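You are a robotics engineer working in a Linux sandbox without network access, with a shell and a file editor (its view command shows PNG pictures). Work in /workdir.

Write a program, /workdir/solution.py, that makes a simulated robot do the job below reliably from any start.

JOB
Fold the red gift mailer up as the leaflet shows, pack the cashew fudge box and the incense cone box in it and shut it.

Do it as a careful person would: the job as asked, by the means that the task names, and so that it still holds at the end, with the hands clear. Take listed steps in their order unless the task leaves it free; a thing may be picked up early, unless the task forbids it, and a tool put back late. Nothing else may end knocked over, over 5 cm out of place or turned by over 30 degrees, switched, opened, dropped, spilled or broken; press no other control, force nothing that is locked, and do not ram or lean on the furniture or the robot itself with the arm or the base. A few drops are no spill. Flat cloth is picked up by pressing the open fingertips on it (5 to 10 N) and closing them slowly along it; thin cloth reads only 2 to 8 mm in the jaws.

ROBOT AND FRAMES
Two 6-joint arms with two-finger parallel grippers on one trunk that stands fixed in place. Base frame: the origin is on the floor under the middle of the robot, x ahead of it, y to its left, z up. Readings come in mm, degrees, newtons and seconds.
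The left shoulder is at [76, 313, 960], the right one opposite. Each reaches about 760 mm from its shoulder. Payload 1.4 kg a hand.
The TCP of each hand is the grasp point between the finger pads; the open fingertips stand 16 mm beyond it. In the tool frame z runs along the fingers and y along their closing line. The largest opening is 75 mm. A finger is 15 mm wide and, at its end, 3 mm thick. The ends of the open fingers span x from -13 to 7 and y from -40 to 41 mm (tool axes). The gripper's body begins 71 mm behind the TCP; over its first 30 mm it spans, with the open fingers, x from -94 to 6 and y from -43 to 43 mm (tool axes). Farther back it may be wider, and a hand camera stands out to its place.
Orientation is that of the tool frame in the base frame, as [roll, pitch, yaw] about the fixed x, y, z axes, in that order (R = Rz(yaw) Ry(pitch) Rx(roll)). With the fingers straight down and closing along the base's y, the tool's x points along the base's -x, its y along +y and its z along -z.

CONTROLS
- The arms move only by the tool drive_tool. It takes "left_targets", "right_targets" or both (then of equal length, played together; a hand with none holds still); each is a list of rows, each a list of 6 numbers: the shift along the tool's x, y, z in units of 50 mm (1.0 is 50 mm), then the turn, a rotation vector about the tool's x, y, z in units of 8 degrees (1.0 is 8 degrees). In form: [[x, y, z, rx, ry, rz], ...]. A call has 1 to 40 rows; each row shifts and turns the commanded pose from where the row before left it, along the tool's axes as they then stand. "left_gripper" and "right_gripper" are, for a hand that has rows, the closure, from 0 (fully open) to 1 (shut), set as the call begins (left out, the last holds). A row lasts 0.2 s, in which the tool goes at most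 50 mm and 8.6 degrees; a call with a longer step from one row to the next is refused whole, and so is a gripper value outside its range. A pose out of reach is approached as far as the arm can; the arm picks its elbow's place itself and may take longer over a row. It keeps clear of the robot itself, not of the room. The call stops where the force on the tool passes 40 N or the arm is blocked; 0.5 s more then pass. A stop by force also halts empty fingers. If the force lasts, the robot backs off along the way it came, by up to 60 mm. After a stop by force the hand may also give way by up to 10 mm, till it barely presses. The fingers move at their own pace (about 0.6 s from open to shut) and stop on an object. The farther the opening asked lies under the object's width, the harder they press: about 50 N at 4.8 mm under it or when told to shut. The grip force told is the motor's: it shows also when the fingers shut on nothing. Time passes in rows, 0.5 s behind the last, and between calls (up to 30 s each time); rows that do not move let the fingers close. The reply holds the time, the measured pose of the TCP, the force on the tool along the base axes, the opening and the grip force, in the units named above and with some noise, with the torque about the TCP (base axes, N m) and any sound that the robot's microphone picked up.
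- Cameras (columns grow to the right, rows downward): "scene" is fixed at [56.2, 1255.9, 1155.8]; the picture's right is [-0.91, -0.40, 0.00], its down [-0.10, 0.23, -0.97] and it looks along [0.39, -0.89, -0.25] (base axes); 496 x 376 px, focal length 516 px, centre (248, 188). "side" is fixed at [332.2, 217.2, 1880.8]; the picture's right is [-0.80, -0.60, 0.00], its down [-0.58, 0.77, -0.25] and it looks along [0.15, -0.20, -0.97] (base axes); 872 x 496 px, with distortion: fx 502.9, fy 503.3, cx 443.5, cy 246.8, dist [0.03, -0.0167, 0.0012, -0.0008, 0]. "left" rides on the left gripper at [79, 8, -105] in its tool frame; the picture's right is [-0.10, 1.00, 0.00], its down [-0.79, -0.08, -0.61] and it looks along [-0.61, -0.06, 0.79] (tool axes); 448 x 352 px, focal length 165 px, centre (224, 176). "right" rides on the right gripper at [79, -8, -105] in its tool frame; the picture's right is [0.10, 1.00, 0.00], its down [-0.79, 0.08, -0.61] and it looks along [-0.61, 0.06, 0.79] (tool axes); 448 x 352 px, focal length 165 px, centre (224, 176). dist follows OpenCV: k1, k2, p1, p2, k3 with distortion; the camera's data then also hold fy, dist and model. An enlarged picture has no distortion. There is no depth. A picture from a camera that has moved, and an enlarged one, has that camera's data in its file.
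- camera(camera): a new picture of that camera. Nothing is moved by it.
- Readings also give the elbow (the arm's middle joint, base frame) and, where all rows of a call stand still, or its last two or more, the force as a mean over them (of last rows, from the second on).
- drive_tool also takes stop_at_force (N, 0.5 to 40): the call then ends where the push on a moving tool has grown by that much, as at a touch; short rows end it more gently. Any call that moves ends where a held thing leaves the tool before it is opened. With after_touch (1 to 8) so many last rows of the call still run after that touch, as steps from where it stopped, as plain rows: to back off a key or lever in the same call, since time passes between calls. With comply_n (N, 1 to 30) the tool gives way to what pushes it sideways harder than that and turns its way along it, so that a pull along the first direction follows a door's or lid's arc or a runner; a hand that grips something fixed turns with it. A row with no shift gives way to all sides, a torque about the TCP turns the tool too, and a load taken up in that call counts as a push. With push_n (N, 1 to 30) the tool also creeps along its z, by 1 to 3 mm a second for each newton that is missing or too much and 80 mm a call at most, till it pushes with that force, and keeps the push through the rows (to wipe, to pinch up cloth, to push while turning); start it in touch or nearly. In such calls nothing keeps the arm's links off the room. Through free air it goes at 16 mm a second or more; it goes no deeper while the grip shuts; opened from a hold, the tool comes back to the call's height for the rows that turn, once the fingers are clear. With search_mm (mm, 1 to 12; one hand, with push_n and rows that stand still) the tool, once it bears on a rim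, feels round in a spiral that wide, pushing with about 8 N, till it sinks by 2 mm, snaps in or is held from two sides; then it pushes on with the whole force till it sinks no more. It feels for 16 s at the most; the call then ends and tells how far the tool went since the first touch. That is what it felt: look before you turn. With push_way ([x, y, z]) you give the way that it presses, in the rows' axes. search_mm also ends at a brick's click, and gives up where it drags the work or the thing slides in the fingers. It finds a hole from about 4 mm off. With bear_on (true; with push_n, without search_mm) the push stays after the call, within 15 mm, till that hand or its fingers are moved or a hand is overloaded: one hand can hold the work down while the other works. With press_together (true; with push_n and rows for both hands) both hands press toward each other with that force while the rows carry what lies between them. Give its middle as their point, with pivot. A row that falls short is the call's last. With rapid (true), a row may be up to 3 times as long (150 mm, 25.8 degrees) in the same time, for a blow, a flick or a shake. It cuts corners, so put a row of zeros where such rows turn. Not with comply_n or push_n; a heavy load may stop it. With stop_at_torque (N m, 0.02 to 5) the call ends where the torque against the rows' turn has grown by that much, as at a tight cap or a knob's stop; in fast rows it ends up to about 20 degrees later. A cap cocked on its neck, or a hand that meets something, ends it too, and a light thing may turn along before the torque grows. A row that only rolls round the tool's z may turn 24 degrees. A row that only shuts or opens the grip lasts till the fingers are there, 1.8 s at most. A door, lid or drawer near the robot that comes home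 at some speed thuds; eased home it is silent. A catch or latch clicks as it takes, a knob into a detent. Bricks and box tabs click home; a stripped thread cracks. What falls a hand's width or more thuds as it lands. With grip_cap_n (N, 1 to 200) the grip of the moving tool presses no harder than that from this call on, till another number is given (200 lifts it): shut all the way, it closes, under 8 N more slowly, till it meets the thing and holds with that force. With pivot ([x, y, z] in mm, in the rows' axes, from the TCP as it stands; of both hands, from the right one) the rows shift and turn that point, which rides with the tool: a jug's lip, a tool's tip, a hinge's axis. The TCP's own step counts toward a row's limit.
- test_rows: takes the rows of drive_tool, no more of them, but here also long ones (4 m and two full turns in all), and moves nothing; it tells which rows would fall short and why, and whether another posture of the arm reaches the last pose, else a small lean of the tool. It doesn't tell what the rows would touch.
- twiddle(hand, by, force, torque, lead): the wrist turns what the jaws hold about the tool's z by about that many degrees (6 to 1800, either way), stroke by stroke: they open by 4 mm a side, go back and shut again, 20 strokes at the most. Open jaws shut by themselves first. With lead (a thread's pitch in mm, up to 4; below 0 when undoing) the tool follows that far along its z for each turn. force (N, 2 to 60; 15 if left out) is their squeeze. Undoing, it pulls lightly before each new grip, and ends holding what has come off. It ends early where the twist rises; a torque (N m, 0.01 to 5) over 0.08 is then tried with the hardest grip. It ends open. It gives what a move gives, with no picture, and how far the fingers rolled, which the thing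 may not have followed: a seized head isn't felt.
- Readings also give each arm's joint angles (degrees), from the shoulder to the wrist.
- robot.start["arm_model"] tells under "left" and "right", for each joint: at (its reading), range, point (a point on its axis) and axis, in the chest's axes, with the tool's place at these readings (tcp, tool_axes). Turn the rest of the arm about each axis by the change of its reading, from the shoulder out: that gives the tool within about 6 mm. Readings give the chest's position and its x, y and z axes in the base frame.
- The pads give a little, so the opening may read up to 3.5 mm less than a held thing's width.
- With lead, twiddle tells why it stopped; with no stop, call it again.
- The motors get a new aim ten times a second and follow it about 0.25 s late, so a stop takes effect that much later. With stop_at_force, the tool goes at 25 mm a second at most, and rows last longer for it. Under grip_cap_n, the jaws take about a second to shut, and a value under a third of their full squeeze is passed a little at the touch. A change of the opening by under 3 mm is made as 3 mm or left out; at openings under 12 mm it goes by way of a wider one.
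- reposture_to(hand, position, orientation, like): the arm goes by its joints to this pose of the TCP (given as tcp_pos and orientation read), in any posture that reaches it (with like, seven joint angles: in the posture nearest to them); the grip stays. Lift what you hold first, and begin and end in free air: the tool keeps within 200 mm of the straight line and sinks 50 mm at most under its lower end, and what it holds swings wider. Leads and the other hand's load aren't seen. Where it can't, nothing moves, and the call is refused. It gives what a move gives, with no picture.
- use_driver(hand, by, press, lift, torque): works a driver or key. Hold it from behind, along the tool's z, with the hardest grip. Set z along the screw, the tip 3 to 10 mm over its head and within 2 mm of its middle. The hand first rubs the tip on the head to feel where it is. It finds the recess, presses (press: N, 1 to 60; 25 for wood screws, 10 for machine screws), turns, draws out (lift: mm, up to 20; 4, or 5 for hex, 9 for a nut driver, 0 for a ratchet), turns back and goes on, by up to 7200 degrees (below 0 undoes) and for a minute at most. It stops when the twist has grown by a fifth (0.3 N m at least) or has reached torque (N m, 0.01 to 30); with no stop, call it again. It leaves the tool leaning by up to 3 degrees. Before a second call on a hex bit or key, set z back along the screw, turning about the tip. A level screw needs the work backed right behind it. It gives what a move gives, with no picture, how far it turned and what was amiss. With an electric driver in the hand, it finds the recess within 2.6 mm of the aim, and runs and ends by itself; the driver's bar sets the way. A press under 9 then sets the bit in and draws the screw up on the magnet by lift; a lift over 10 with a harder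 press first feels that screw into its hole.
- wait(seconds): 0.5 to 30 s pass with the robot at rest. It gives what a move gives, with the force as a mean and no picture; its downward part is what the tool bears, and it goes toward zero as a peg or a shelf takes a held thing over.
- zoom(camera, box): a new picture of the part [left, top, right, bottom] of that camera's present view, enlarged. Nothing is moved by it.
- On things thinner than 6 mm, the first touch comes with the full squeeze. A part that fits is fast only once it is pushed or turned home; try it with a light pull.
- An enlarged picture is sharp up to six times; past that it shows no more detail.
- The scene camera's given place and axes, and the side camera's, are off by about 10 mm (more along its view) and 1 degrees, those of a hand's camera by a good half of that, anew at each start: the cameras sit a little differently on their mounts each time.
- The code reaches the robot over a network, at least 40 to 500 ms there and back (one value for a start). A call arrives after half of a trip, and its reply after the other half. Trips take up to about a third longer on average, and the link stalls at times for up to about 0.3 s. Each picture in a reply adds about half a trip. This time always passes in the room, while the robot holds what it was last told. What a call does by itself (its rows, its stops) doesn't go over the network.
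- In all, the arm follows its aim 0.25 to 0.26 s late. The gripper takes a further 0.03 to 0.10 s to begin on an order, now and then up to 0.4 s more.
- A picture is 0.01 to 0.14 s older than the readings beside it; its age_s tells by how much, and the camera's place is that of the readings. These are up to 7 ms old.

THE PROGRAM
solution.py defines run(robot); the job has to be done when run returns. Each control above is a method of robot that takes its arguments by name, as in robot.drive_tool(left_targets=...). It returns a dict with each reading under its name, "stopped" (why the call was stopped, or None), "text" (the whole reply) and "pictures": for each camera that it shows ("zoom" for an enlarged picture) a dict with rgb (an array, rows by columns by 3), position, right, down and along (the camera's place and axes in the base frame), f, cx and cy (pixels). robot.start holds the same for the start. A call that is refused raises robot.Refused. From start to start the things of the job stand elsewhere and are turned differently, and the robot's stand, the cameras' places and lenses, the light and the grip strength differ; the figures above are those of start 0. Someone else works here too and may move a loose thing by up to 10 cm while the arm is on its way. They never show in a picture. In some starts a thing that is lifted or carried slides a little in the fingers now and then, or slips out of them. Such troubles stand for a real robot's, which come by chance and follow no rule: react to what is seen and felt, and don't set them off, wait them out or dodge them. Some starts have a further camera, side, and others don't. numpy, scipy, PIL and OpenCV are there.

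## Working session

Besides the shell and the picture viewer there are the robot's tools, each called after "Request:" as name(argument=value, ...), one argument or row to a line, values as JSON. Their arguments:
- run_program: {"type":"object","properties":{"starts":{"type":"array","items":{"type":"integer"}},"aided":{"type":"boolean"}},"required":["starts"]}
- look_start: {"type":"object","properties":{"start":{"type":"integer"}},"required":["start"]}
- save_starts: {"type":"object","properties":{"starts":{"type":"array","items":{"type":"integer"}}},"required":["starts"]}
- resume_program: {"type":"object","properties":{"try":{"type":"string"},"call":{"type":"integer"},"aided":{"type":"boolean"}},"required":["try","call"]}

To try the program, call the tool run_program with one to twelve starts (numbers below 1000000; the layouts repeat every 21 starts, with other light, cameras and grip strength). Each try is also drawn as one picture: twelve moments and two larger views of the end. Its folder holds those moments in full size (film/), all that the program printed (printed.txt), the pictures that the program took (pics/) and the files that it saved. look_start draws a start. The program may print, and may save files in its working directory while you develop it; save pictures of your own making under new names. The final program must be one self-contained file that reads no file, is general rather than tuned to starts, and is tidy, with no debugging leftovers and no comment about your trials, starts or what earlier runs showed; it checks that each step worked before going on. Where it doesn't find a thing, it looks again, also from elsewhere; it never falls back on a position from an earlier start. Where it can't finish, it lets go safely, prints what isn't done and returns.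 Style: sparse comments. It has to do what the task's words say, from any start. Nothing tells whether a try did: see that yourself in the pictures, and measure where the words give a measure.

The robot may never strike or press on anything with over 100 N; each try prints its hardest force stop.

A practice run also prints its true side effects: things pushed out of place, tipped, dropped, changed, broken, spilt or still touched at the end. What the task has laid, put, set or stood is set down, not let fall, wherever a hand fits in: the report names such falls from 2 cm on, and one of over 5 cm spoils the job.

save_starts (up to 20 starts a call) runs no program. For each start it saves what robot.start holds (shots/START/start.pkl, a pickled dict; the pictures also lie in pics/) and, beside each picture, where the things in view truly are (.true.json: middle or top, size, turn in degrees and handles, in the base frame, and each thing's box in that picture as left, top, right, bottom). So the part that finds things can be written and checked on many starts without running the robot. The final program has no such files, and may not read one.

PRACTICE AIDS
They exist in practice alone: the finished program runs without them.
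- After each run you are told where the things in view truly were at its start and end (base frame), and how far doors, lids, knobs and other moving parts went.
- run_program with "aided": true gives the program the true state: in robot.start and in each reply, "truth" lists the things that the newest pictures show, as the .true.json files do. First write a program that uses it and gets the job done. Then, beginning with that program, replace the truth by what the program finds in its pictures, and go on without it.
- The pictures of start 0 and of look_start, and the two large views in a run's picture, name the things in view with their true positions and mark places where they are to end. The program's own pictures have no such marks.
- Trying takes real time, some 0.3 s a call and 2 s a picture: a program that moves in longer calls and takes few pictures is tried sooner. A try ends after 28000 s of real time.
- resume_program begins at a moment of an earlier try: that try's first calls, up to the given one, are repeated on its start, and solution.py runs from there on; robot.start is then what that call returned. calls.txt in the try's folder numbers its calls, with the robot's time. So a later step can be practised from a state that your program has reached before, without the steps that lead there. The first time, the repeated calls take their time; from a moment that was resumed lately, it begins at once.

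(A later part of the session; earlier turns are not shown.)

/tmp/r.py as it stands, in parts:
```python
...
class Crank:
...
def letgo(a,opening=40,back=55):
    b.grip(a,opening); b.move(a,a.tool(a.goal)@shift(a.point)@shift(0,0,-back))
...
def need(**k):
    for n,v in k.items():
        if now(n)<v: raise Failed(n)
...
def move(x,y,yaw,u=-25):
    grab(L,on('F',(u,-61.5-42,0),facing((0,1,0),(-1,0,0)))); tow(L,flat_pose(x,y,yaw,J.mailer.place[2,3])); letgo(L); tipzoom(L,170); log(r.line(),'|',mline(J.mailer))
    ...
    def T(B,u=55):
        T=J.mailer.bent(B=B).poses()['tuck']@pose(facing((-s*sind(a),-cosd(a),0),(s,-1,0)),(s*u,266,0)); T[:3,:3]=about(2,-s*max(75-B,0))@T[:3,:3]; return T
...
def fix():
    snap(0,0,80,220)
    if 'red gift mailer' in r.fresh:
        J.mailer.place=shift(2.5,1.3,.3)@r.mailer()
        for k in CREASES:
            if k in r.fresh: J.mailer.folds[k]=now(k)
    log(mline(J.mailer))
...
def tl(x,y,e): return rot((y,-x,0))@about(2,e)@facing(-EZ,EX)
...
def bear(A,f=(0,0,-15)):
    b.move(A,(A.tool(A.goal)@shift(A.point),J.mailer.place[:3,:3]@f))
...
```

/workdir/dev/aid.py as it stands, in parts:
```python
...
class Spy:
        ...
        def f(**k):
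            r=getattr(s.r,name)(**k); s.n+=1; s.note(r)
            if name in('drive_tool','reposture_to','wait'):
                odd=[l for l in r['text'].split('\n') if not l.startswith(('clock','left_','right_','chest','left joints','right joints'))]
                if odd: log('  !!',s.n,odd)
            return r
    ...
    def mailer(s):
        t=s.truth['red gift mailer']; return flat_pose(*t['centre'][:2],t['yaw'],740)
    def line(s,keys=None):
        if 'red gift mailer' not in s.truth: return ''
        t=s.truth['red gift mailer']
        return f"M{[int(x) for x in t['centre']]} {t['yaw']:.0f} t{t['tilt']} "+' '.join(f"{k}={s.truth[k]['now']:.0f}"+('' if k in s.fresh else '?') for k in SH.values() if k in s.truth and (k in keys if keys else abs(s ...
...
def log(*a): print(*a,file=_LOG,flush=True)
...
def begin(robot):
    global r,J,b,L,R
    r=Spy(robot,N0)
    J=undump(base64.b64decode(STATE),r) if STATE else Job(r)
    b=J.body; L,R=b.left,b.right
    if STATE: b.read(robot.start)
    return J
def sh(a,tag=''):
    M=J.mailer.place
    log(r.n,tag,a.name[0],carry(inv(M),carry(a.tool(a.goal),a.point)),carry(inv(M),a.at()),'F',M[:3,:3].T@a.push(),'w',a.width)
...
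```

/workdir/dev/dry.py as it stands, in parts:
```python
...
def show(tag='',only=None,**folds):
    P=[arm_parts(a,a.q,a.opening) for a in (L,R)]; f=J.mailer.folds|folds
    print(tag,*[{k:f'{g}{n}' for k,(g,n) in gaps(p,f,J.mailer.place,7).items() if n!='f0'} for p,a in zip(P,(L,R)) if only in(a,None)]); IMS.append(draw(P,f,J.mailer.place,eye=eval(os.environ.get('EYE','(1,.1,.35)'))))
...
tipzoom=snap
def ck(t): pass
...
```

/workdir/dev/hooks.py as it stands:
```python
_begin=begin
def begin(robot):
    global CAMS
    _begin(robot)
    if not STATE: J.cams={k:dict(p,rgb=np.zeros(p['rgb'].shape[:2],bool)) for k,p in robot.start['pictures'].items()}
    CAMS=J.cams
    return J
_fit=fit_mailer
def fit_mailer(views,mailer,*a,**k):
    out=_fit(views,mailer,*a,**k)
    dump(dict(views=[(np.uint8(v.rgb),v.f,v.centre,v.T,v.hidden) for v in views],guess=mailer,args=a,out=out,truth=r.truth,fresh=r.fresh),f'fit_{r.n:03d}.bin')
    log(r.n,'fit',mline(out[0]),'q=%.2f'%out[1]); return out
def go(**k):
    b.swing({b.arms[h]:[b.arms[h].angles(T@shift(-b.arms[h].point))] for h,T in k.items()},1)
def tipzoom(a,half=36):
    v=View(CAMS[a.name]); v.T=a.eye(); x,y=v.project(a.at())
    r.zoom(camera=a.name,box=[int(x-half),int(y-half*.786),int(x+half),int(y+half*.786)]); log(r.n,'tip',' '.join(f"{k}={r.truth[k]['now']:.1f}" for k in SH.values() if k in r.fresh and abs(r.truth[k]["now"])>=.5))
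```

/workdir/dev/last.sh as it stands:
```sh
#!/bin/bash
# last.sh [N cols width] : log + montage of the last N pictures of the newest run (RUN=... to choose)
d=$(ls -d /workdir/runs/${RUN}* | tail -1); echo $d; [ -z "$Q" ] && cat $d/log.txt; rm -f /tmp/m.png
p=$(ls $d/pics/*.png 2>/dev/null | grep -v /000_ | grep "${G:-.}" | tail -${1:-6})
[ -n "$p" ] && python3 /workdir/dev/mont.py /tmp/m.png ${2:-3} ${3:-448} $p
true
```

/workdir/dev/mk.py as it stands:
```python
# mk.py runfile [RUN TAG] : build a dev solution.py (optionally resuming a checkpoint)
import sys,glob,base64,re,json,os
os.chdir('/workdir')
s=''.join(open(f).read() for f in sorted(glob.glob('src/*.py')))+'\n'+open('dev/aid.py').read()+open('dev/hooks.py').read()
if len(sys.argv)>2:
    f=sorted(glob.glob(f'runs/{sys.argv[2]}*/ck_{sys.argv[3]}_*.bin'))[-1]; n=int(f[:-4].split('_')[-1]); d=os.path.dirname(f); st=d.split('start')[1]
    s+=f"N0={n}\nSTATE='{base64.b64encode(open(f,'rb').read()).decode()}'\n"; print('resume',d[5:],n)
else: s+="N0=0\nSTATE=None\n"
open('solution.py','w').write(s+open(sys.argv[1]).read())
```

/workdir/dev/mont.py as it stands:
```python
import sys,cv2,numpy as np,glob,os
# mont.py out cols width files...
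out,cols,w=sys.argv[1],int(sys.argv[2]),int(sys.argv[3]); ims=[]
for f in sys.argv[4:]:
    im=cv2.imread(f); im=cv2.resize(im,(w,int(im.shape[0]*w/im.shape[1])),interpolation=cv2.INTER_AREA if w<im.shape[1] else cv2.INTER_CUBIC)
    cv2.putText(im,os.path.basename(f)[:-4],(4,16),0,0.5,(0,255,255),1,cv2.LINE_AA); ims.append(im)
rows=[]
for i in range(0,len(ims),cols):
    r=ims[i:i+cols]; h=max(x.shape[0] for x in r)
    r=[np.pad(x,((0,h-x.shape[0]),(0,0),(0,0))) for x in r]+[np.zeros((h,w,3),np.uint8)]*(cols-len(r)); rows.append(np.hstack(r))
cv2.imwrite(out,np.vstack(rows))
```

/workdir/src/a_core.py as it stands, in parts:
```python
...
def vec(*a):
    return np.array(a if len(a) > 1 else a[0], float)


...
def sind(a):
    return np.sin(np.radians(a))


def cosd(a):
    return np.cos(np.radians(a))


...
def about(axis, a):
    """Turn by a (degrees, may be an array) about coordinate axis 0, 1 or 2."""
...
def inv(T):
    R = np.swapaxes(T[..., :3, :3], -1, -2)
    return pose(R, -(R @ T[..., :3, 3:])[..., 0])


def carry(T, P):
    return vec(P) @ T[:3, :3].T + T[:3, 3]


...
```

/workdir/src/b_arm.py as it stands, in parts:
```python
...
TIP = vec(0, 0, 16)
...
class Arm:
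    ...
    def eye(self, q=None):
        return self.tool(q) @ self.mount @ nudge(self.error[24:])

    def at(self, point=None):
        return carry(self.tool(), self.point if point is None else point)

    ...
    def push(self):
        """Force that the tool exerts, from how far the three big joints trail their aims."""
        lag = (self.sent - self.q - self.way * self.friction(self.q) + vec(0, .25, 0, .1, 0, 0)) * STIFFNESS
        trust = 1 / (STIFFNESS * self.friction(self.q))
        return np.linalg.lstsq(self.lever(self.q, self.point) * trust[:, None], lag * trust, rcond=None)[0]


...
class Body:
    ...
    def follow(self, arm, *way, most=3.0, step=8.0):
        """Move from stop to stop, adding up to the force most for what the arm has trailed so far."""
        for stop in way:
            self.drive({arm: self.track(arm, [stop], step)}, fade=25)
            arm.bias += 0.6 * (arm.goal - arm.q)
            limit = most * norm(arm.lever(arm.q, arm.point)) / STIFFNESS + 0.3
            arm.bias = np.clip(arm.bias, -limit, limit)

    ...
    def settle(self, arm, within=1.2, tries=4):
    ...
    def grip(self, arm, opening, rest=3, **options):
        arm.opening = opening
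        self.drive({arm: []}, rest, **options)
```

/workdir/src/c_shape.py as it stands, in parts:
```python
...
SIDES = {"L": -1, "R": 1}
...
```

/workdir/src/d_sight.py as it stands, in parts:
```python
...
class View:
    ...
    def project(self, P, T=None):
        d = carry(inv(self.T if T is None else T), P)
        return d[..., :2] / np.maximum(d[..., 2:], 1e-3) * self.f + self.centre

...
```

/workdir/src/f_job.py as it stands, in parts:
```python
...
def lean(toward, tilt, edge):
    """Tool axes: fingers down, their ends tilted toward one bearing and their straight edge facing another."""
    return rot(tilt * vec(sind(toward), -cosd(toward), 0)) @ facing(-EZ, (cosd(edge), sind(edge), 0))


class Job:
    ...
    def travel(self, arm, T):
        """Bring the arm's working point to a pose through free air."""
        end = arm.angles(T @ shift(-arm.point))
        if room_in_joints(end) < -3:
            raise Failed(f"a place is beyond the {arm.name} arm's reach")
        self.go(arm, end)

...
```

```bash
cd /workdir; ls runs/049_start28; ls runs/049_start28/*.py && tail -8 runs/049_start28/*.py; head -12 runs/049_start28/log.txt | cut -c1-200; cat dev/geo.py | head -70
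```

```text
calls.txt
ck_over_176.bin
ck_pre_170.bin
ck_pushB_191.bin
ck_pushB_209.bin
ck_pushF_200.bin
ck_sq_217.bin
film
film.png
log.txt
pics
printed.txt
solution.py
runs/049_start28/solution.py
    tz('over'); show('open'); snap(-90,0,50,110); need(outerL=80); release(R,80); ck('over')
    press(8,'8N'); press(16,'16N'); press(16,'16N')
    for f in (pushB,pushF,pushB):
        need(outerL=80); undo=f(); tz(f.__name__); press(16,''); press(16,''); undo(); tz('undone'); ck(f.__name__)
    snap(-90,0,50,110)
    z=max(carry(inv(J.mailer.place),L.at())[2],24)
    for o in (30,20,0): jaw(L,o,W(max(o-3,3),-12,z,Q(0),(0,0,-10)),rest=5); tz('squeeze')
    snap(-90,0,50,110); ck('sq')
166  [ 45. -13.  78.] [  0.   3. -11.] 75.1 M[414, 280, 741] -75 t0 F=63 B=60 earFL=115 earBL=113 outerL=101 topL=27 innerL=48
169 back [-70. -14. 101.] [-1. -0.  3.] 55.9 M[414, 280, 741] -75 t0 F=62 B=59 earFL=70 earBL=68 outerL=55 topL=16 innerL=22
170 snap F=62 B=59 earFL=70 earFR=-1 earBL=68 earBR=-1 outerL=55 topL=16 innerL=22
== ck pre 170 15s
172  [ 30. -13.  97.] [ 1.  0. -3.] 55.9 M[414, 280, 741] -75 t0 F=62 B=59 earFL=96 earBL=95 outerL=91 topL=23 innerL=31
174 over [ 39. -14.  73.] [  1.   3. -12.] 55.9 M[414, 280, 741] -75 t0 F=62 B=60 earFL=97 earBL=96 outerL=93 topL=17 innerL=74
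175 snap F=62 B=60 earFL=97 earFR=-1 earBL=96 earBR=-1 outerL=93 topL=17 innerL=74
== ck over 176 32s
178 8N [ 39. -14.  66.] [  4.   3. -15.] 58.5 M[414, 280, 741] -75 t0 F=62 B=62 earFL=98 earBL=97 outerL=93 topL=18 innerL=82
180 16N [ 38. -17.  62.] [  3.   2. -21.] 58.1 M[414, 280, 741] -75 t0 F=63 B=63 earFL=97 earBL=97 outerL=93 topL=15 innerL=89
182 16N [ 37. -18.  59.] [  3.   2. -22.] 58.1 M[414, 280, 741] -75 t0 F=63 B=63 earFL=97 earBL=97 outerL=93 topL=14 innerL=91
185 pushB [ 38. -15.  59.] [  3.   2. -20.] 58.5 M[420, 283, 741] -71 t0 F=64 B=64 earFL=99 earBL=99 outerL=94 topL=13 innerL=93
from scipy.spatial import ConvexHull
import pickle
np.set_printoptions(precision=1, suppress=True, linewidth=220)
def arms():
    st=pickle.load(open('/workdir/shots/0/start.pkl','rb'))
    class X: start=st
    return list(Body(X).arms.values())
def _dots():
    D={}
    for k,(_,_,_,o) in PANELS.items():
        e=np.concatenate([np.linspace(a,b,int(norm(b-a)/2)+2)[:-1] for a,b in zip(o,np.roll(o,-1,0))])
        g=[(x,y,0) for x in np.arange(o[:,0].min()+2,o[:,0].max(),4) for y in np.arange(o[:,1].min()+2,o[:,1].max(),4) if cv2.pointPolygonTest(np.float32(o[:,:2]),(x,y),False)>0]
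        D[k]=np.r_[e,vec(g)]
    return D
DOTS=_dots()
PN=['f0','f1','f2','f3']*2+['plate','lump','stalk','cam','motor','j5','link4','j4','fore','upper']
def gaps(parts,folds,M,lim=25):
    """{panel:(gap,part)} under lim, and table"""
    Ps=panel_poses(folds,M); out={}
    W={k:carry(Ps[k],d) for k,d in DOTS.items()}
    for n,p in zip(PN,parts):
        t=p[:,2].min()-M[2,3]
        if t<out.get('table',(lim,))[0]: out['table']=(round(t),n)
        lo,hi=p.min(0)-lim,p.max(0)+lim; E=None
        for k,w in W.items():
            w=w[((w>lo)&(w<hi)).all(1)]
            if not len(w): continue
            if E is None: E=np.unique(ConvexHull(p).equations.round(4),axis=0)
            g=(w@E[:,:3].T+E[:,3]).max(1).min()-1.5
            if g<out.get(k,(lim,))[0]: out[k]=(round(g),n)
    return out
_DIRS=unit(np.random.default_rng(0).normal(size=(1500,3)))
def apart(A,B):
    a=np.array([(p@_DIRS.T).min(0) for p in A]); b=np.array([(p@_DIRS.T).max(0) for p in B])
    g=(a[:,None]-b[None]).max(2); i,j=np.unravel_index(g.argmin(),g.shape); return round(g.min()),PN[i],PN[j]
def draw(partsets,folds,M,eye=(1,.6,.8),size=400,span=620,centre=None):
    R=facing(-vec(eye),np.cross(-vec(eye),(0,0,1)) if abs(eye[2])<50 else (0,-1,0)); c=M[:3,3]+(0,0,90) if centre is None else centre
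    im=np.full((size,size,3),235,'u1'); zb=np.full((size,size),1e9); yy,xx=np.mgrid[:size,:size]
    def face(p,col):
        d=(p-c)@R*size/span; d[:,:2]+=size/2; n=unit(np.cross(d,np.roll(d,-1,0)).sum(0))
        if abs(n[2])<.02: n[2]=.02
        m=np.zeros((size,size),'u1'); cv2.fillPoly(m,[np.int32(d[:,:2]*8)],1,shift=3)
        if len(p)>3: cv2.polylines(m,[np.int32(d[:,:2]*8)],True,2,shift=3)
        I=np.nonzero(m); z=np.clip(d[0,2]-((xx[I]-d[0,0])*n[0]+(yy[I]-d[0,1])*n[1])/n[2],d[:,2].min(),d[:,2].max()); ok=z<zb[I]; I=(I[0][ok],I[1][ok])
        zb[I]=z[ok]; im[I]=vec(col)*(.45+.55*abs(n@unit((.4,.5,.8))))*np.where(m[I]==2,.4,1)[:,None]
    Ps=panel_poses(folds,M)
    for k,v in PANELS.items(): face(carry(Ps[k],v[3]),(70,70,240))
    for parts,col in zip(partsets,((220,160,90),(110,200,110))):
        for p in parts:
            for s in ConvexHull(p).simplices: face(p[s],col)
    return im
def sheet(ims,cols=4,f='/tmp/m.png'):
    ims=ims+[0*ims[0]]*(-len(ims)%cols); cv2.imwrite(f,np.vstack([np.hstack(ims[i:i+cols]) for i in range(0,len(ims),cols)]))
from scipy.spatial import cKDTree
def leans(toward,tilt,edge):
    G=np.array(np.meshgrid(toward,tilt,edge,indexing='ij')).reshape(3,-1).T
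    return G,np.array([lean(*g) for g in G])
def rate(arm,T,opening,dots,others=(),skip=0,table=740):
    """per tool pose: joint room, card gap, arm gap, beam gap, table gap. skip: ignore finger balls with radius<=skip"""
    q=arm.angles(T); P,rad=arm_balls(arm,q,opening); k=rad>skip
    card=(cKDTree(dots).query(P[...,k,:],distance_upper_bound=90)[0].clip(0,90)-rad[k]-1.5).min(-1)
    gap=np.full(card.shape,99.)
    for O,ro in others:
        for o,r_ in zip(O,ro): gap=np.minimum(gap,(norm(P-o)-rad-r_).min(-1))
    return np.stack([room_in_joints(q),card,gap,(norm(P-np.clip(P,*BEAM))-rad).min(-1),(P[...,2]-rad-table)[...,rad>8].min(-1)],-1)
def top(G,S,need=(12,15,35,25,15),n=5):
    sc=(S-need).min(-1)
    for i in np.argsort(-sc)[:n]: print(G[i],S[i].round(),'score %.0f'%sc[i])
```

```bash
cd /workdir && cat >> dev/y1.py <<'EOF'
def roll(A,n):
    s=SIDES[n]; v=-8; A.opening=56; A.point=vec(0,s*28,16); keys=['F','B']+[k+n for k in('outer','top','inner','earF','earB')]
    W=lambda d,z,t=0,f=(0,0):J.at((s*(103.2-d),v,z),about(1,s*t)@lean(90,26,-90),(-s*f[0],0,f[1]))
    def rep(tag,z=1):
        if z: r.zoom(camera=A.name,box=[94,130,354,334])
        p=carry(inv(J.mailer.place),A.at()); F=J.mailer.place[:3,:3].T@A.push(); log(r.n,tag,'%.0f,%.0f,%.0f'%(103.2-s*p[0],p[1],p[2]),(F*(-s,1,1)).round(),A.width,r.line(keys) if z else '')
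    t0=12*(s>0)
    J.travel(A,W(-140,110,25)[0]); b.move(A,W(-128,64,28),W(-99,60,28),W(-76,82,28,(.3,.3)),W(-44,100,24,(.6,0)),W(-8,105,18,(1,-.5)),step=9); show('90',A,**{'outer'+n:90}); rep('o90')
    for w in (W(10,104,14,(2.2,-2)),W(24,98,8+t0/2,(2.8,-3.5)),W(35,88,4+t0,(2,-4)),W(41,76,t0,(1,-4)),W(42,65,t0,(0,-4))): b.follow(A,w,most=5,step=5); rep('over',0)
    rep('over'); show('over',A,**{'outer'+n:90,'top'+n:50,'inner'+n:45}); ck('over'+n); need(**{'outer'+n:80})
    for ph in (115,135,150,162):
        d=8+35*sind(ph); A.opening=d+3; A.point=vec(0,s*A.opening/2,16); b.move(A,W(d,68+35*cosd(ph),t0*sind(ph),(0,-4*sind(ph))),rest=1,step=5); rep(ph)
    A.opening=5; A.point=TIP; b.move(A,W(3.5,32),rest=4); rep('shut'); show('shut',A,**{'outer'+n:90,'top'+n:90,'inner'+n:90}); ck('shut'+n)
    b.grip(A,40); b.move(A,W(3.5,110)); J.mailer.folds|={k:90 for k in keys}; rep('free')
EOF
cat dev/y1.py > /tmp/r.py; cat >> /tmp/r.py <<'EOF'
def run(robot):
    begin(robot); roll(L,'L'); fix(); ck('L')
EOF
python3 dev/mk.py /tmp/r.py 060 outerL; python3 dev/dry.py | cut -c1-160 | tail -32
```

```text
resume 060_start28 243
90 {}
follow:333<roll:1334<run:1341 room 36 l3 | arms 19 f3 f2 | table 74 f2
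follow:333<roll:1334<run:1341 room 35 l3 | arms 17 f3 f2 | table 74 f2
over {}
shut {'outerL': '-2f1', 'topL': '-2f1', 'innerL': '-2f1'}
dry ok
```

Request:
resume_program(
  try="060_start28",
  call=243,
  aided=true,
)

```text
start 28: the program ran to its end; ended at 550 s after 23 calls; force stops 0; side effects: gift box front is still touched; picture: runs/061_start28/film.png
truly, at the start (base frame, mm): red gift mailer middle [498.0, 224.0, 741.0], turned -60.0 degrees; cashew fudge box middle [391.0, -28.0, 753.0], turned 169.0 degrees; red gift mailer inside top [502.0, 226.0, 743.0], turned -60.0 degrees; incense cone box middle [376.0, -120.0, 752.0], turned 174.0 degrees; red gift mailer left front ear middle [355.0, 288.0, 741.0], turned to -0.0 degrees (shut 90.0, open 0.0); red gift mailer front wall middle [418.0, 177.0, 741.0], turned to 0.0 degrees (shut 90.0, open 0.0); red gift mailer left outer wall middle [431.0, 341.0, 741.0], turned to 0.0 degrees (shut 90.0, open 0.0); red gift mailer left wall top middle [413.0, 371.0, 741.0], turned to 0.0 degrees (shut 90.0, open 0.0); red gift mailer left inner wall middle [396.0, 400.0, 741.0], turned to 0.0 degrees (shut 90.0, open 0.0); red gift mailer left back ear middle [514.0, 380.0, 741.0], turned to 0.0 degrees (shut 90.0, open 0.0); red gift mailer right front ear middle [483.0, 67.0, 741.0], turned to -0.0 degrees (shut 90.0, open 0.0); red gift mailer back wall middle [579.0, 270.0, 741.0], turned to -0.0 degrees (shut 90.0, open 0.0); red gift mailer right outer wall middle [566.0, 107.0, 741.0], turned to 0.0 degrees (shut 90.0, open 0.0); red gift mailer right wall top middle [583.0, 77.0, 741.0], turned to 0.0 degrees (shut 90.0, open 0.0); gold gift tray middle [384.0, -72.0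, 746.0], turned 171.0 degrees; red gift mailer left lid wing middle [601.0, 416.0, 741.0], turned to 0.0 degrees (shut 90.0, open 0.0)
truly, at the end (base frame, mm): red gift mailer middle [403.0, 204.0, 742.0], turned -92.0 degrees; cashew fudge box middle [391.0, -28.0, 753.0], turned 169.0 degrees; red gift mailer inside top [407.0, 203.0, 743.0], turned -92.0 degrees; incense cone box middle [376.0, -120.0, 752.0], turned 174.0 degrees; red gift mailer front wall middle [341.0, 205.0, 773.0], turned to 89.8 degrees (shut 90.0, open 0.0); red gift mailer left inner wall middle [406.0, 318.0, 815.0], turned to 36.7 degrees (shut 90.0, open 0.0); red gift mailer right front ear middle [366.0, 103.0, 772.0], turned to 85.7 degrees (shut 90.0, open 0.0); red gift mailer left wall top middle [407.0, 345.0, 794.0], turned to 56.7 degrees (shut 90.0, open 0.0); red gift mailer left lid wing middle [475.0, 317.0, 865.0], turned to 1.4 degrees (shut 90.0, open 0.0); red gift mailer left front ear middle [372.0, 305.0, 772.0], turned to 89.2 degrees (shut 90.0, open 0.0); red gift mailer left outer wall middle [406.0, 326.0, 766.0], turned to 51.5 degrees (shut 90.0, open 0.0); red gift mailer left back ear middle [442.0, 304.0, 773.0], turned to 86.5 degrees (shut 90.0, open 0.0); red gift mailer right outer wall middle [399.0, 76.0, 762.0], turned to 39.5 degrees (shut 90.0, open 0.0); red gift mailer right back ear middle [436.0, 102.0, 773.0], turned to 89.5 degrees (shut 90.0, open 0.0); red gift mailer right wall top middle [398.0, 49.0, 784.0], turned to 1.2 degrees (shut 90.0, open 0.0); red gift mailer lid middle [472.0, 202.0, 864.0], turned to -0.3 degrees (shut 90.0, open 0.0)
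truly, parts that move: red gift mailer left front ear turns from 90 (shut) to 0 (open) degrees: -0 at the start, -39.4 to 171.8 on the way, 89.2 at the end; red gift mailer front wall turns from 90 (shut) to 0 (open) degrees: 0 at the start, 0 to 151.8 on the way, 89.8 at the end; red gift mailer left outer wall turns from 90 (shut) to 0 (open) degrees: 0 at the start, 0 to 90.4 on the way, 51.5 at the end; red gift mailer left wall top turns from 90 (shut) to 0 (open) degrees: 0 at the start, 0 to 99.1 on the way, 56.7 at the end; red gift mailer left inner wall turns from 90 (shut) to 0 (open) degrees: 0 at the start, 0 to 73.7 on the way, 36.7 at the end; red gift mailer left back ear turns from 90 (shut) to 0 (open) degrees: 0 at the start, -35 to 166.8 on the way, 86.5 at the end; red gift mailer right front ear turns from 90 (shut) to 0 (open) degrees: -0 at the start, -39.4 to 161.5 on the way, 85.7 at the end; red gift mailer back wall turns from 90 (shut) to 0 (open) degrees: -0 at the start, -0 to 92.8 on the way, 86.5 at the end
```

```bash
cd /workdir && G=zoom dev/last.sh 9 5 300 | sed 's/ear//g' | grep -v "^\["
```

```text
/workdir/runs/061_start28
246 o90 -8,-10,106 [ 1.  1. -1.] 55.9 M[403, 203, 742] -92 t0 F=90 B=84 FL=89 BL=89 outerL=87 topL=4 innerL=3
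247 over 9,-9,104 [ 3.  0. -2.] 55.5 
248 over 23,-9,97 [ 3.  0. -4.] 55.5 
249 over 35,-11,86 [ 2.  0. -4.] 55.5 
250 over 39,-11,75 [ 2.  1. -5.] 55.9 
251 over 39,-11,63 [ 1.  0. -4.] 55.9 
252 over 39,-11,63 [ 1.  0. -4.] 55.9 M[403, 204, 742] -92 t0 F=90 B=84 FL=90 BL=90 outerL=90 topL=90 innerL=11
== ck overL 252 39s
254 115 38,-11,53 [ 1.  1. -5.] 42.5 M[403, 204, 741] -92 t0 F=90 B=86 FL=90 BL=94 outerL=90 topL=97 innerL=19
256 135 32,-9,45 [ 1.  1. -5.] 35.9 M[403, 204, 741] -92 t0 F=90 B=86 FL=90 BL=91 outerL=89 topL=98 innerL=32
258 150 25,-8,42 [ 1.  1. -5.] 28.5 M[403, 203, 741] -92 t0 F=90 B=86 FL=90 BL=90 outerL=90 topL=99 innerL=44
260 162 18,-7,39 [ 1.  1. -5.] 19.6 M[403, 203, 741] -92 t0 F=90 B=86 FL=90 BL=90 outerL=90 topL=98 innerL=61
262 shut 6,-6,39 [-0.  2. -6.] 16.6 M[403, 203, 741] -92 t0 F=90 B=86 FL=90 BL=90 outerL=90 topL=90 innerL=74
== ck shutL 262 66s
265 free 6,-6,114 [-0.  1. -2.] 39.6 M[403, 204, 742] -92 t0 F=90 B=86 FL=89 BL=86 outerL=52 topL=57 innerL=37
266 snap F=90 B=86 wingL=1 FL=89 FR=86 BL=86 BR=90 outerL=52 outerR=40 topL=57 topR=1 innerL=37
== ck L 266 78s
```

View /tmp/m.png

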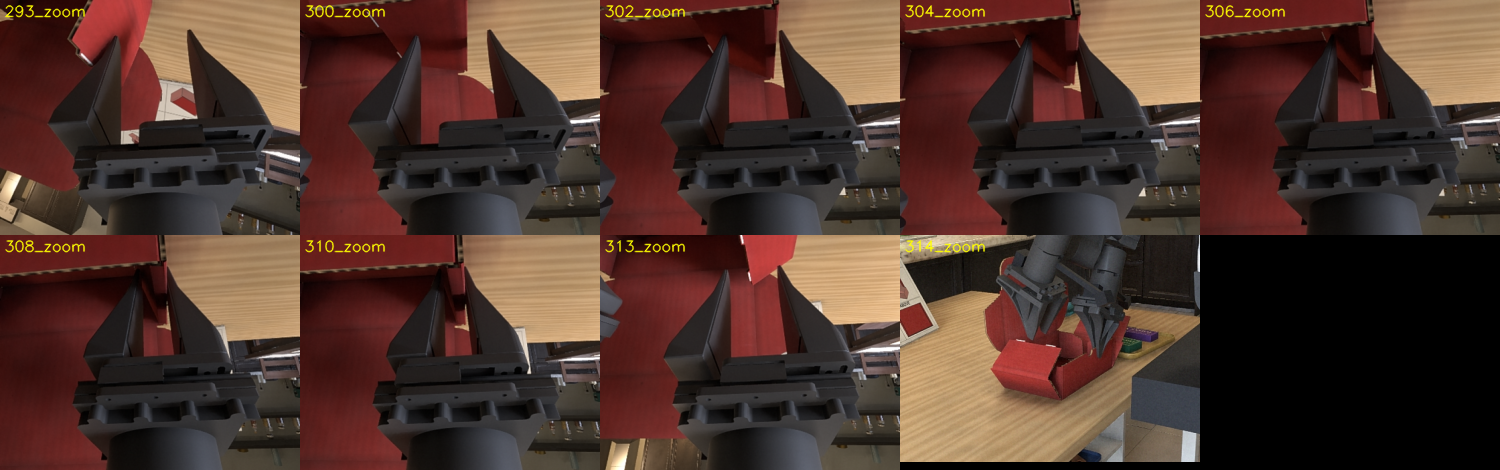

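```bash
cd /workdir; cat dev/y1.py > /tmp/r.py; cat >> /tmp/r.py <<'EOF'
def run(robot):
    begin(robot); A=L; s=-1; n='L'; v=-4; keys=['F','B']+[k+n for k in('outer','top','inner','earF','earB')]
    W=lambda d,z,t=0,f=(0,0):J.at((s*(103.2-d),v,z),about(1,s*t)@lean(90,26,-90),(-s*f[0],0,f[1]))
    def rep(tag,z=1):
        if z: r.zoom(camera=A.name,box=[174,130,274,209])
        p=carry(inv(J.mailer.place),A.at()); F=J.mailer.place[:3,:3].T@A.push(); log(r.n,tag,'%.0f,%.0f,%.0f'%(103.2-s*p[0],p[1],p[2]),(F*(-s,1,1)).round(),A.width,b.reply['left_gripper_force'],r.line(keys) if z else '')
    A.bias*=0; b.grip(A,29); b.move(A,W(12,14),step=5,rest=1); rep('down')
    A.opening=0; b.move(A,W(3.5,14),step=3,rest=4); rep('shut'); b.grip(A,0,8); rep('shut'); ck('shutL')
    b.grip(A,40); b.move(A,W(3.5,110)); J.mailer.folds|={k:90 for k in keys}; rep('free'); fix(); ck('L')
EOF
python3 dev/mk.py /tmp/r.py 061 shutL; python3 dev/dry.py | cut -c1-160 | tail -32
```

```text
resume 061_start28 262
dry ok
```

Request:
resume_program(
  try="061_start28",
  call=262,
  aided=true,
)

```text
start 28: the program ran to its end; ended at 558 s after 11 calls; force stops 0; side effects: gift box front is still touched; picture: runs/062_start28/film.png
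truly, at the start (base frame, mm): red gift mailer middle [498.0, 224.0, 741.0], turned -60.0 degrees; cashew fudge box middle [391.0, -28.0, 753.0], turned 169.0 degrees; red gift mailer inside top [502.0, 226.0, 743.0], turned -60.0 degrees; incense cone box middle [376.0, -120.0, 752.0], turned 174.0 degrees; red gift mailer left front ear middle [355.0, 288.0, 741.0], turned to -0.0 degrees (shut 90.0, open 0.0); red gift mailer front wall middle [418.0, 177.0, 741.0], turned to 0.0 degrees (shut 90.0, open 0.0); red gift mailer left outer wall middle [431.0, 341.0, 741.0], turned to 0.0 degrees (shut 90.0, open 0.0); red gift mailer left wall top middle [413.0, 371.0, 741.0], turned to 0.0 degrees (shut 90.0, open 0.0); red gift mailer left inner wall middle [396.0, 400.0, 741.0], turned to 0.0 degrees (shut 90.0, open 0.0); red gift mailer left back ear middle [514.0, 380.0, 741.0], turned to 0.0 degrees (shut 90.0, open 0.0); red gift mailer right front ear middle [483.0, 67.0, 741.0], turned to -0.0 degrees (shut 90.0, open 0.0); red gift mailer back wall middle [579.0, 270.0, 741.0], turned to -0.0 degrees (shut 90.0, open 0.0); red gift mailer right outer wall middle [566.0, 107.0, 741.0], turned to 0.0 degrees (shut 90.0, open 0.0); red gift mailer right wall top middle [583.0, 77.0, 741.0], turned to 0.0 degrees (shut 90.0, open 0.0); gold gift tray middle [384.0, -72.0, 746.0], turned 171.0 degrees; red gift mailer left lid wing middle [601.0, 416.0, 741.0], turned to 0.0 degrees (shut 90.0, open 0.0)
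truly, at the end (base frame, mm): red gift mailer middle [403.0, 203.0, 742.0], turned -92.0 degrees; cashew fudge box middle [391.0, -28.0, 753.0], turned 169.0 degrees; red gift mailer inside top [407.0, 203.0, 743.0], turned -92.0 degrees; incense cone box middle [376.0, -120.0, 752.0], turned 174.0 degrees; red gift mailer front wall middle [341.0, 205.0, 773.0], turned to 89.8 degrees (shut 90.0, open 0.0); red gift mailer left wall top middle [406.0, 304.0, 806.0], turned to 69.7 degrees (shut 90.0, open 0.0); red gift mailer right front ear middle [366.0, 102.0, 772.0], turned to 85.6 degrees (shut 90.0, open 0.0); red gift mailer left lid wing middle [475.0, 317.0, 865.0], turned to 1.4 degrees (shut 90.0, open 0.0); red gift mailer left inner wall middle [406.0, 299.0, 776.0], turned to 107.3 degrees (shut 90.0, open 0.0); red gift mailer left outer wall middle [406.0, 307.0, 773.0], turned to 89.7 degrees (shut 90.0, open 0.0); red gift mailer left front ear middle [372.0, 304.0, 772.0], turned to 89.6 degrees (shut 90.0, open 0.0); red gift mailer left back ear middle [442.0, 302.0, 773.0], turned to 89.6 degrees (shut 90.0, open 0.0); red gift mailer right outer wall middle [399.0, 76.0, 762.0], turned to 39.5 degrees (shut 90.0, open 0.0); red gift mailer right back ear middle [436.0, 102.0, 773.0], turned to 89.5 degrees (shut 90.0, open 0.0); red gift mailer right wall top middle [398.0, 49.0, 784.0], turned to 1.2 degrees (shut 90.0, open 0.0); red gift mailer lid middle [472.0, 201.0, 864.0], turned to -0.3 degrees (shut 90.0, open 0.0)
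truly, parts that move: red gift mailer left front ear turns from 90 (shut) to 0 (open) degrees: -0 at the start, -0 to 90.4 on the way, 89.6 at the end; red gift mailer front wall turns from 90 (shut) to 0 (open) degrees: 0 at the start, 0 to 89.8 on the way, 89.8 at the end; red gift mailer left outer wall turns from 90 (shut) to 0 (open) degrees: 0 at the start, 0 to 90.4 on the way, 89.7 at the end; red gift mailer left wall top turns from 90 (shut) to 0 (open) degrees: 0 at the start, 0 to 99.1 on the way, 69.7 at the end; red gift mailer left inner wall turns from 90 (shut) to 0 (open) degrees: 0 at the start, 0 to 110.6 on the way, 107.3 at the end; red gift mailer left back ear turns from 90 (shut) to 0 (open) degrees: 0 at the start, 0 to 94.2 on the way, 89.6 at the end; red gift mailer right front ear turns from 90 (shut) to 0 (open) degrees: -0 at the start, -0 to 85.7 on the way, 85.6 at the end; red gift mailer back wall turns from 90 (shut) to 0 (open) degrees: -0 at the start, -0 to 86.5 on the way, 86.5 at the end
```

```bash
cd /workdir && G=zoom dev/last.sh 5 5 300 | sed 's/ear//g' | grep -v "^\["
```

```text
/workdir/runs/062_start28
265 down 11,-4,17 [ 0.  1. -3.] 28.9 0.8 M[403, 203, 742] -92 t0 F=90 B=86 FL=90 BL=90 outerL=89 topL=98 innerL=62
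267 shut 1,-3,17 [ 0.  1. -3.] 8.5 53.0 M[403, 203, 741] -92 t0 F=90 B=86 FL=90 BL=90 outerL=90 topL=70 innerL=111
269 shut 1,-3,17 [ 0.  1. -3.] 8.5 53.3 M[403, 203, 741] -92 t0 F=90 B=86 FL=90 BL=90 outerL=90 topL=69 innerL=111
== ck shutL 269 24s
272 free 3,-4,112 [ 0. -0. -1.] 40.3 0.1 M[403, 203, 742] -92 t0 F=90 B=86? FL=90 BL=90 outerL=90 topL=70 innerL=107
273 snap F=90 wingL=1 FL=90 FR=86 BL=90 BR=90 outerL=90 outerR=40 topL=70 topR=1 innerL=107
== ck L 273 35s
```

View /tmp/m.png

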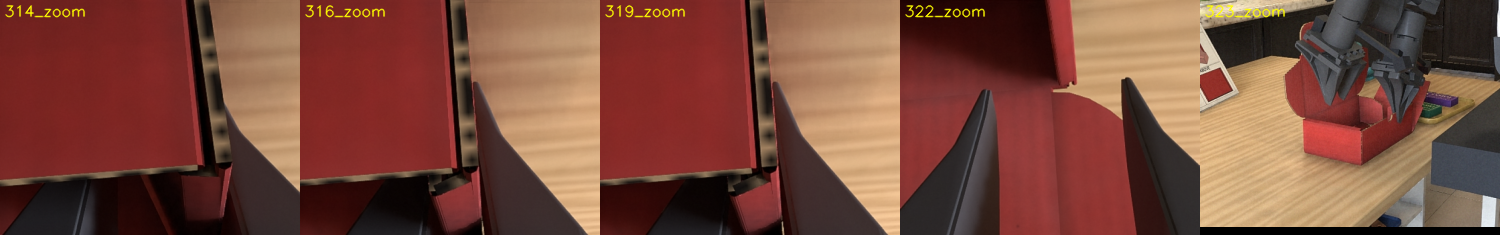

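```bash
cd /workdir && tail -12 runs/062_start28/calls.txt | cut -c1-150; cat >> dev/y1.py <<'EOF'
def seat(A,n):
    s=SIDES[n]; A.opening=0; A.point=TIP; Q=tl(0,24,-90)
    W=lambda z,N=0:J.at((s*98,0,z),Q,(0,0,-N))
    b.move(A,W(90),W(70),step=6); b.settle(A); sh(A); tipzoom(A,40)
    for N in (6,14,24): b.move(A,W(66,N),rest=1); sh(A); tipzoom(A,40)
    b.move(A,W(66),W(100)); tipzoom(A,60)
EOF
cat dev/y1.py > /tmp/r.py; cat >> /tmp/r.py <<'EOF'
def run(robot):
    begin(robot); seat(L,'L'); fix(); ck('L'); log(repr(b.reply['text']),b.reply.keys())
EOF
python3 dev/mk.py /tmp/r.py 062 L; python3 dev/dry.py | cut -c1-160 | tail -32
```

```text
262 546.2 s zoom
263 547.4 s drive_tool
264 549.2 s drive_tool
265 549.3 s zoom
266 551.3 s drive_tool
267 551.4 s zoom
268 553.6 s drive_tool
269 553.6 s zoom
270 555.1 s drive_tool
271 557.4 s drive_tool
272 557.5 s zoom
273 557.6 s zoom
resume 062_start28 273
dry ok
```

Request:
resume_program(
  try="062_start28",
  call=273,
  aided=true,
)

```text
start 28: the program ran to its end; ended at 571 s after 15 calls; force stops 0; side effects: gift box front is still touched; picture: runs/063_start28/film.png
truly, at the start (base frame, mm): red gift mailer middle [498.0, 224.0, 741.0], turned -60.0 degrees; cashew fudge box middle [391.0, -28.0, 753.0], turned 169.0 degrees; red gift mailer inside top [502.0, 226.0, 743.0], turned -60.0 degrees; incense cone box middle [376.0, -120.0, 752.0], turned 174.0 degrees; red gift mailer left front ear middle [355.0, 288.0, 741.0], turned to -0.0 degrees (shut 90.0, open 0.0); red gift mailer front wall middle [418.0, 177.0, 741.0], turned to 0.0 degrees (shut 90.0, open 0.0); red gift mailer left outer wall middle [431.0, 341.0, 741.0], turned to 0.0 degrees (shut 90.0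, open 0.0); red gift mailer left wall top middle [413.0, 371.0, 741.0], turned to 0.0 degrees (shut 90.0, open 0.0); red gift mailer left inner wall middle [396.0, 400.0, 741.0], turned to 0.0 degrees (shut 90.0, open 0.0); red gift mailer left back ear middle [514.0, 380.0, 741.0], turned to 0.0 degrees (shut 90.0, open 0.0); red gift mailer right front ear middle [483.0, 67.0, 741.0], turned to -0.0 degrees (shut 90.0, open 0.0); red gift mailer back wall middle [579.0, 270.0, 741.0], turned to -0.0 degrees (shut 90.0, open 0.0); red gift mailer right outer wall middle [566.0, 107.0, 741.0], turned to 0.0 degrees (shut 90.0, open 0.0); red gift mailer right wall top middle [583.0, 77.0, 741.0], turned to 0.0 degrees (shut 90.0, open 0.0); gold gift tray middle [384.0, -72.0, 746.0], turned 171.0 degrees; red gift mailer left lid wing middle [601.0, 416.0, 741.0], turned to 0.0 degrees (shut 90.0, open 0.0)
truly, at the end (base frame, mm): red gift mailer middle [403.0, 203.0, 742.0], turned -92.0 degrees; cashew fudge box middle [391.0, -28.0, 753.0], turned 169.0 degrees; red gift mailer inside top [407.0, 203.0, 743.0], turned -92.0 degrees; incense cone box middle [376.0, -120.0, 752.0], turned 174.0 degrees; red gift mailer left wall top middle [406.0, 304.0, 806.0], turned to 69.8 degrees (shut 90.0, open 0.0); red gift mailer front wall middle [342.0, 205.0, 773.0], turned to 89.8 degrees (shut 90.0, open 0.0); red gift mailer right front ear middle [366.0, 103.0, 772.0], turned to 85.6 degrees (shut 90.0, open 0.0); red gift mailer left inner wall middle [406.0, 299.0, 776.0], turned to 106.8 degrees (shut 90.0, open 0.0); red gift mailer left lid wing middle [476.0, 317.0, 865.0], turned to 1.4 degrees (shut 90.0, open 0.0); red gift mailer left outer wall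 middle [406.0, 307.0, 773.0], turned to 89.7 degrees (shut 90.0, open 0.0); red gift mailer left front ear middle [372.0, 305.0, 772.0], turned to 89.6 degrees (shut 90.0, open 0.0); red gift mailer left back ear middle [442.0, 302.0, 773.0], turned to 89.5 degrees (shut 90.0, open 0.0); red gift mailer right outer wall middle [399.0, 76.0, 762.0], turned to 39.5 degrees (shut 90.0, open 0.0); red gift mailer right back ear middle [436.0, 102.0, 773.0], turned to 89.5 degrees (shut 90.0, open 0.0); red gift mailer lid middle [472.0, 201.0, 864.0], turned to -0.3 degrees (shut 90.0, open 0.0); red gift mailer right wall top middle [398.0, 49.0, 784.0], turned to 1.2 degrees (shut 90.0, open 0.0)
truly, parts that move: red gift mailer left front ear turns from 90 (shut) to 0 (open) degrees: -0 at the start, -0 to 89.8 on the way, 89.6 at the end; red gift mailer front wall turns from 90 (shut) to 0 (open) degrees: 0 at the start, 0 to 89.8 on the way, 89.8 at the end; red gift mailer left outer wall turns from 90 (shut) to 0 (open) degrees: 0 at the start, 0 to 90.3 on the way, 89.7 at the end; red gift mailer left wall top turns from 90 (shut) to 0 (open) degrees: 0 at the start, 0 to 97.7 on the way, 69.8 at the end; red gift mailer left inner wall turns from 90 (shut) to 0 (open) degrees: 0 at the start, 0 to 110.6 on the way, 106.8 at the end; red gift mailer left back ear turns from 90 (shut) to 0 (open) degrees: 0 at the start, 0 to 89.5 on the way, 89.5 at the end; red gift mailer right front ear turns from 90 (shut) to 0 (open) degrees: -0 at the start, -0 to 85.7 on the way, 85.6 at the end; red gift mailer back wall turns from 90 (shut) to 0 (open) degrees: -0 at the start, -0 to 86.5 on the way, 86.5 at the end
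```

```bash
cd /workdir && G=zoom dev/last.sh 6 6 250 | sed 's/ear//g' | grep -v "^\[" | cut -c1-1300
```

```text
/workdir/runs/063_start28
278  l [-98.  -0.  70.] [-99.2  -3.2  70.8] F [ 0.6  4.9 -9.6] w 0.0
279 tip F=89.7 B=86.5 wingL=1.4 FL=89.6 FR=85.6 BR=89.5 outerL=89.7 outerR=39.5 topL=70.1 topR=1.2 innerL=106.7
280  l [-98.  -0.  66.] [-99.4  -4.1  69.7] F [  0.6   5.2 -17. ] w 0.0
281 tip F=89.7 B=86.5 wingL=1.4 FL=89.6 FR=85.5 BR=89.5 outerL=89.7 outerR=39.5 topL=70.4 topR=1.2 innerL=106.4
282  l [-98.  -0.  66.] [-98.9  -6.1  66.2] F [  0.6   4.2 -22.7] w 0.0
283 tip F=89.7 B=86.5 wingL=1.4 FL=89.6 FR=85.5 BR=89.5 outerL=89.7 outerR=39.5 topL=70.6 topR=1.2 innerL=106.2
284  l [-98.  -0.  66.] [-98.4 -10.2  62.8] F [  0.5   3.1 -30.9] w 0.0
285 tip F=89.7 B=86.5 wingL=1.4 FL=89.6 FR=85.5 BR=89.5 outerL=89.7 outerR=39.5 topL=70.7 topR=1.2 innerL=106.0
287 tip F=89.8 B=86.5 wingL=1.4 FL=89.6 FR=85.6 BR=89.5 outerL=89.7 outerR=39.5 topL=69.9 topR=1.2 innerL=106.8
288 snap F=90 B=86 wingL=1 FL=90 FR=86 BR=90 outerL=90 outerR=40 topL=70 topR=1 innerL=107
== ck L 288 43s
"clock: 571.0\nleft_tcp_pos: [402.9, 297.7, 854.4]\nleft_orientation: [179.0, 25.5, 174.7]\nleft_wrist_force: [-0.3, 0.3, -3.1]\nleft_ft_torque: [0.11, -0.07, -0.02]\nleft_gripper_width: 0.0\nleft_gripper_force: 36.6\nleft_joint angles: [0.4, 9.4, 0.0, 125.5, 19.6, 88.9, -4.4]\nleft_elbow: [123.0, 300.0, 1220.1]\nright_tcp_pos: [336.2, 165.9, 795.7]\nright_orientation: [-179.8, 26.7, -91.7]\nright_wrist_force: [-1.6, -7.1, 20.4]\nright_ft_torque: [0.15, -0.01, 0.04]\nright_gripper_width: 2.6\nright_gripper_force: 53.2\nright_joint angles: [57.5, 56.4, 0.0, 64.4, 35.7, 76.8, -28.1]\nright_elbow: [189.1, -98.0, 1105.8]\nleft joints allow a turn about the tool's z of: [60.0, -120.0]\nchest position: [-0.2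, -0.3, 960.0]\nchest axes: [[1.0, 0.0, 0.0003], [0.0, 1.0, 0.0002], [-0.0003, -0.0002, 1.0]]" dict_keys(['stopped', 'text', 'clock', 'left_tcp_pos', 'left_orientation', 'left_wrist_force', 'left_ft_torque', 'left_gripper_width', 'left_gripper_force', 'left_joint angles', 'left_elbow', 'right_tcp_pos', 'right_orientation', 'right_wrist_force', 'right_ft_torque', 'right_gripper_width', 'right_gripper_force', 'right_joint angles', 'right_elbow', "left joints allow a turn about the tool's z of", 'chest position', 'chest axes', 'truth', 'pictures'])
```

View /tmp/m.png

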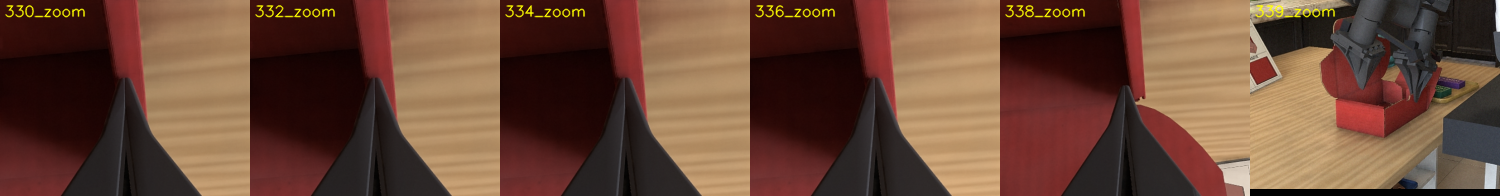

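```bash
cd /workdir && cat >> dev/y1.py <<'EOF'
def peek(A,p,half=38):
    v=View(CAMS[A.name]); v.T=A.eye(); x,y=v.project(carry(J.mailer.place,p)); r.zoom(camera=A.name,box=[int(x-half),int(y-half*.786),int(x+half),int(y+half*.786)])
EOF
cat dev/y1.py > /tmp/r.py; cat >> /tmp/r.py <<'EOF'
def run(robot):
    begin(robot); bear(R,(0,0,0)); letgo(R); J.travel(R,J.at((250,-60,200),tl(-20,0,-60))); ck('free')
    J.travel(L,J.at((-150,-10,105),tl(-30,0,0))); show('peek'); peek(L,(-96,-32,4)); peek(L,(-96,32,4)); peek(L,(-96,0,30),110)
    L.opening=75; J.travel(L,J.at((-130,0,25),tl(42,0,180))); show('peek'); peek(L,(-103,-32,4)); peek(L,(-103,0,30),110)
EOF
python3 dev/mk.py /tmp/r.py 063 L; python3 dev/dry.py | cut -c1-160 | tail -32
```

```text
resume 063_start28 288
peek {} {}Traceback (most recent call last):
  File "/workdir/dev/dry.py", line 46, in <module>
    try: run(Fake()); print('dry ok')
         ~~~^^^^^^^^
  File "solution", line 1351, in run
  File "solution", line 942, in travel
Failed: a place is beyond the left arm's reach
```

```bash
cd /workdir && sed -i '$ d' /tmp/r.py; echo "    snap(-103,0,20,60)" >> /tmp/r.py; python3 dev/mk.py /tmp/r.py 063 L
```

```text
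resume 063_start28 288
```

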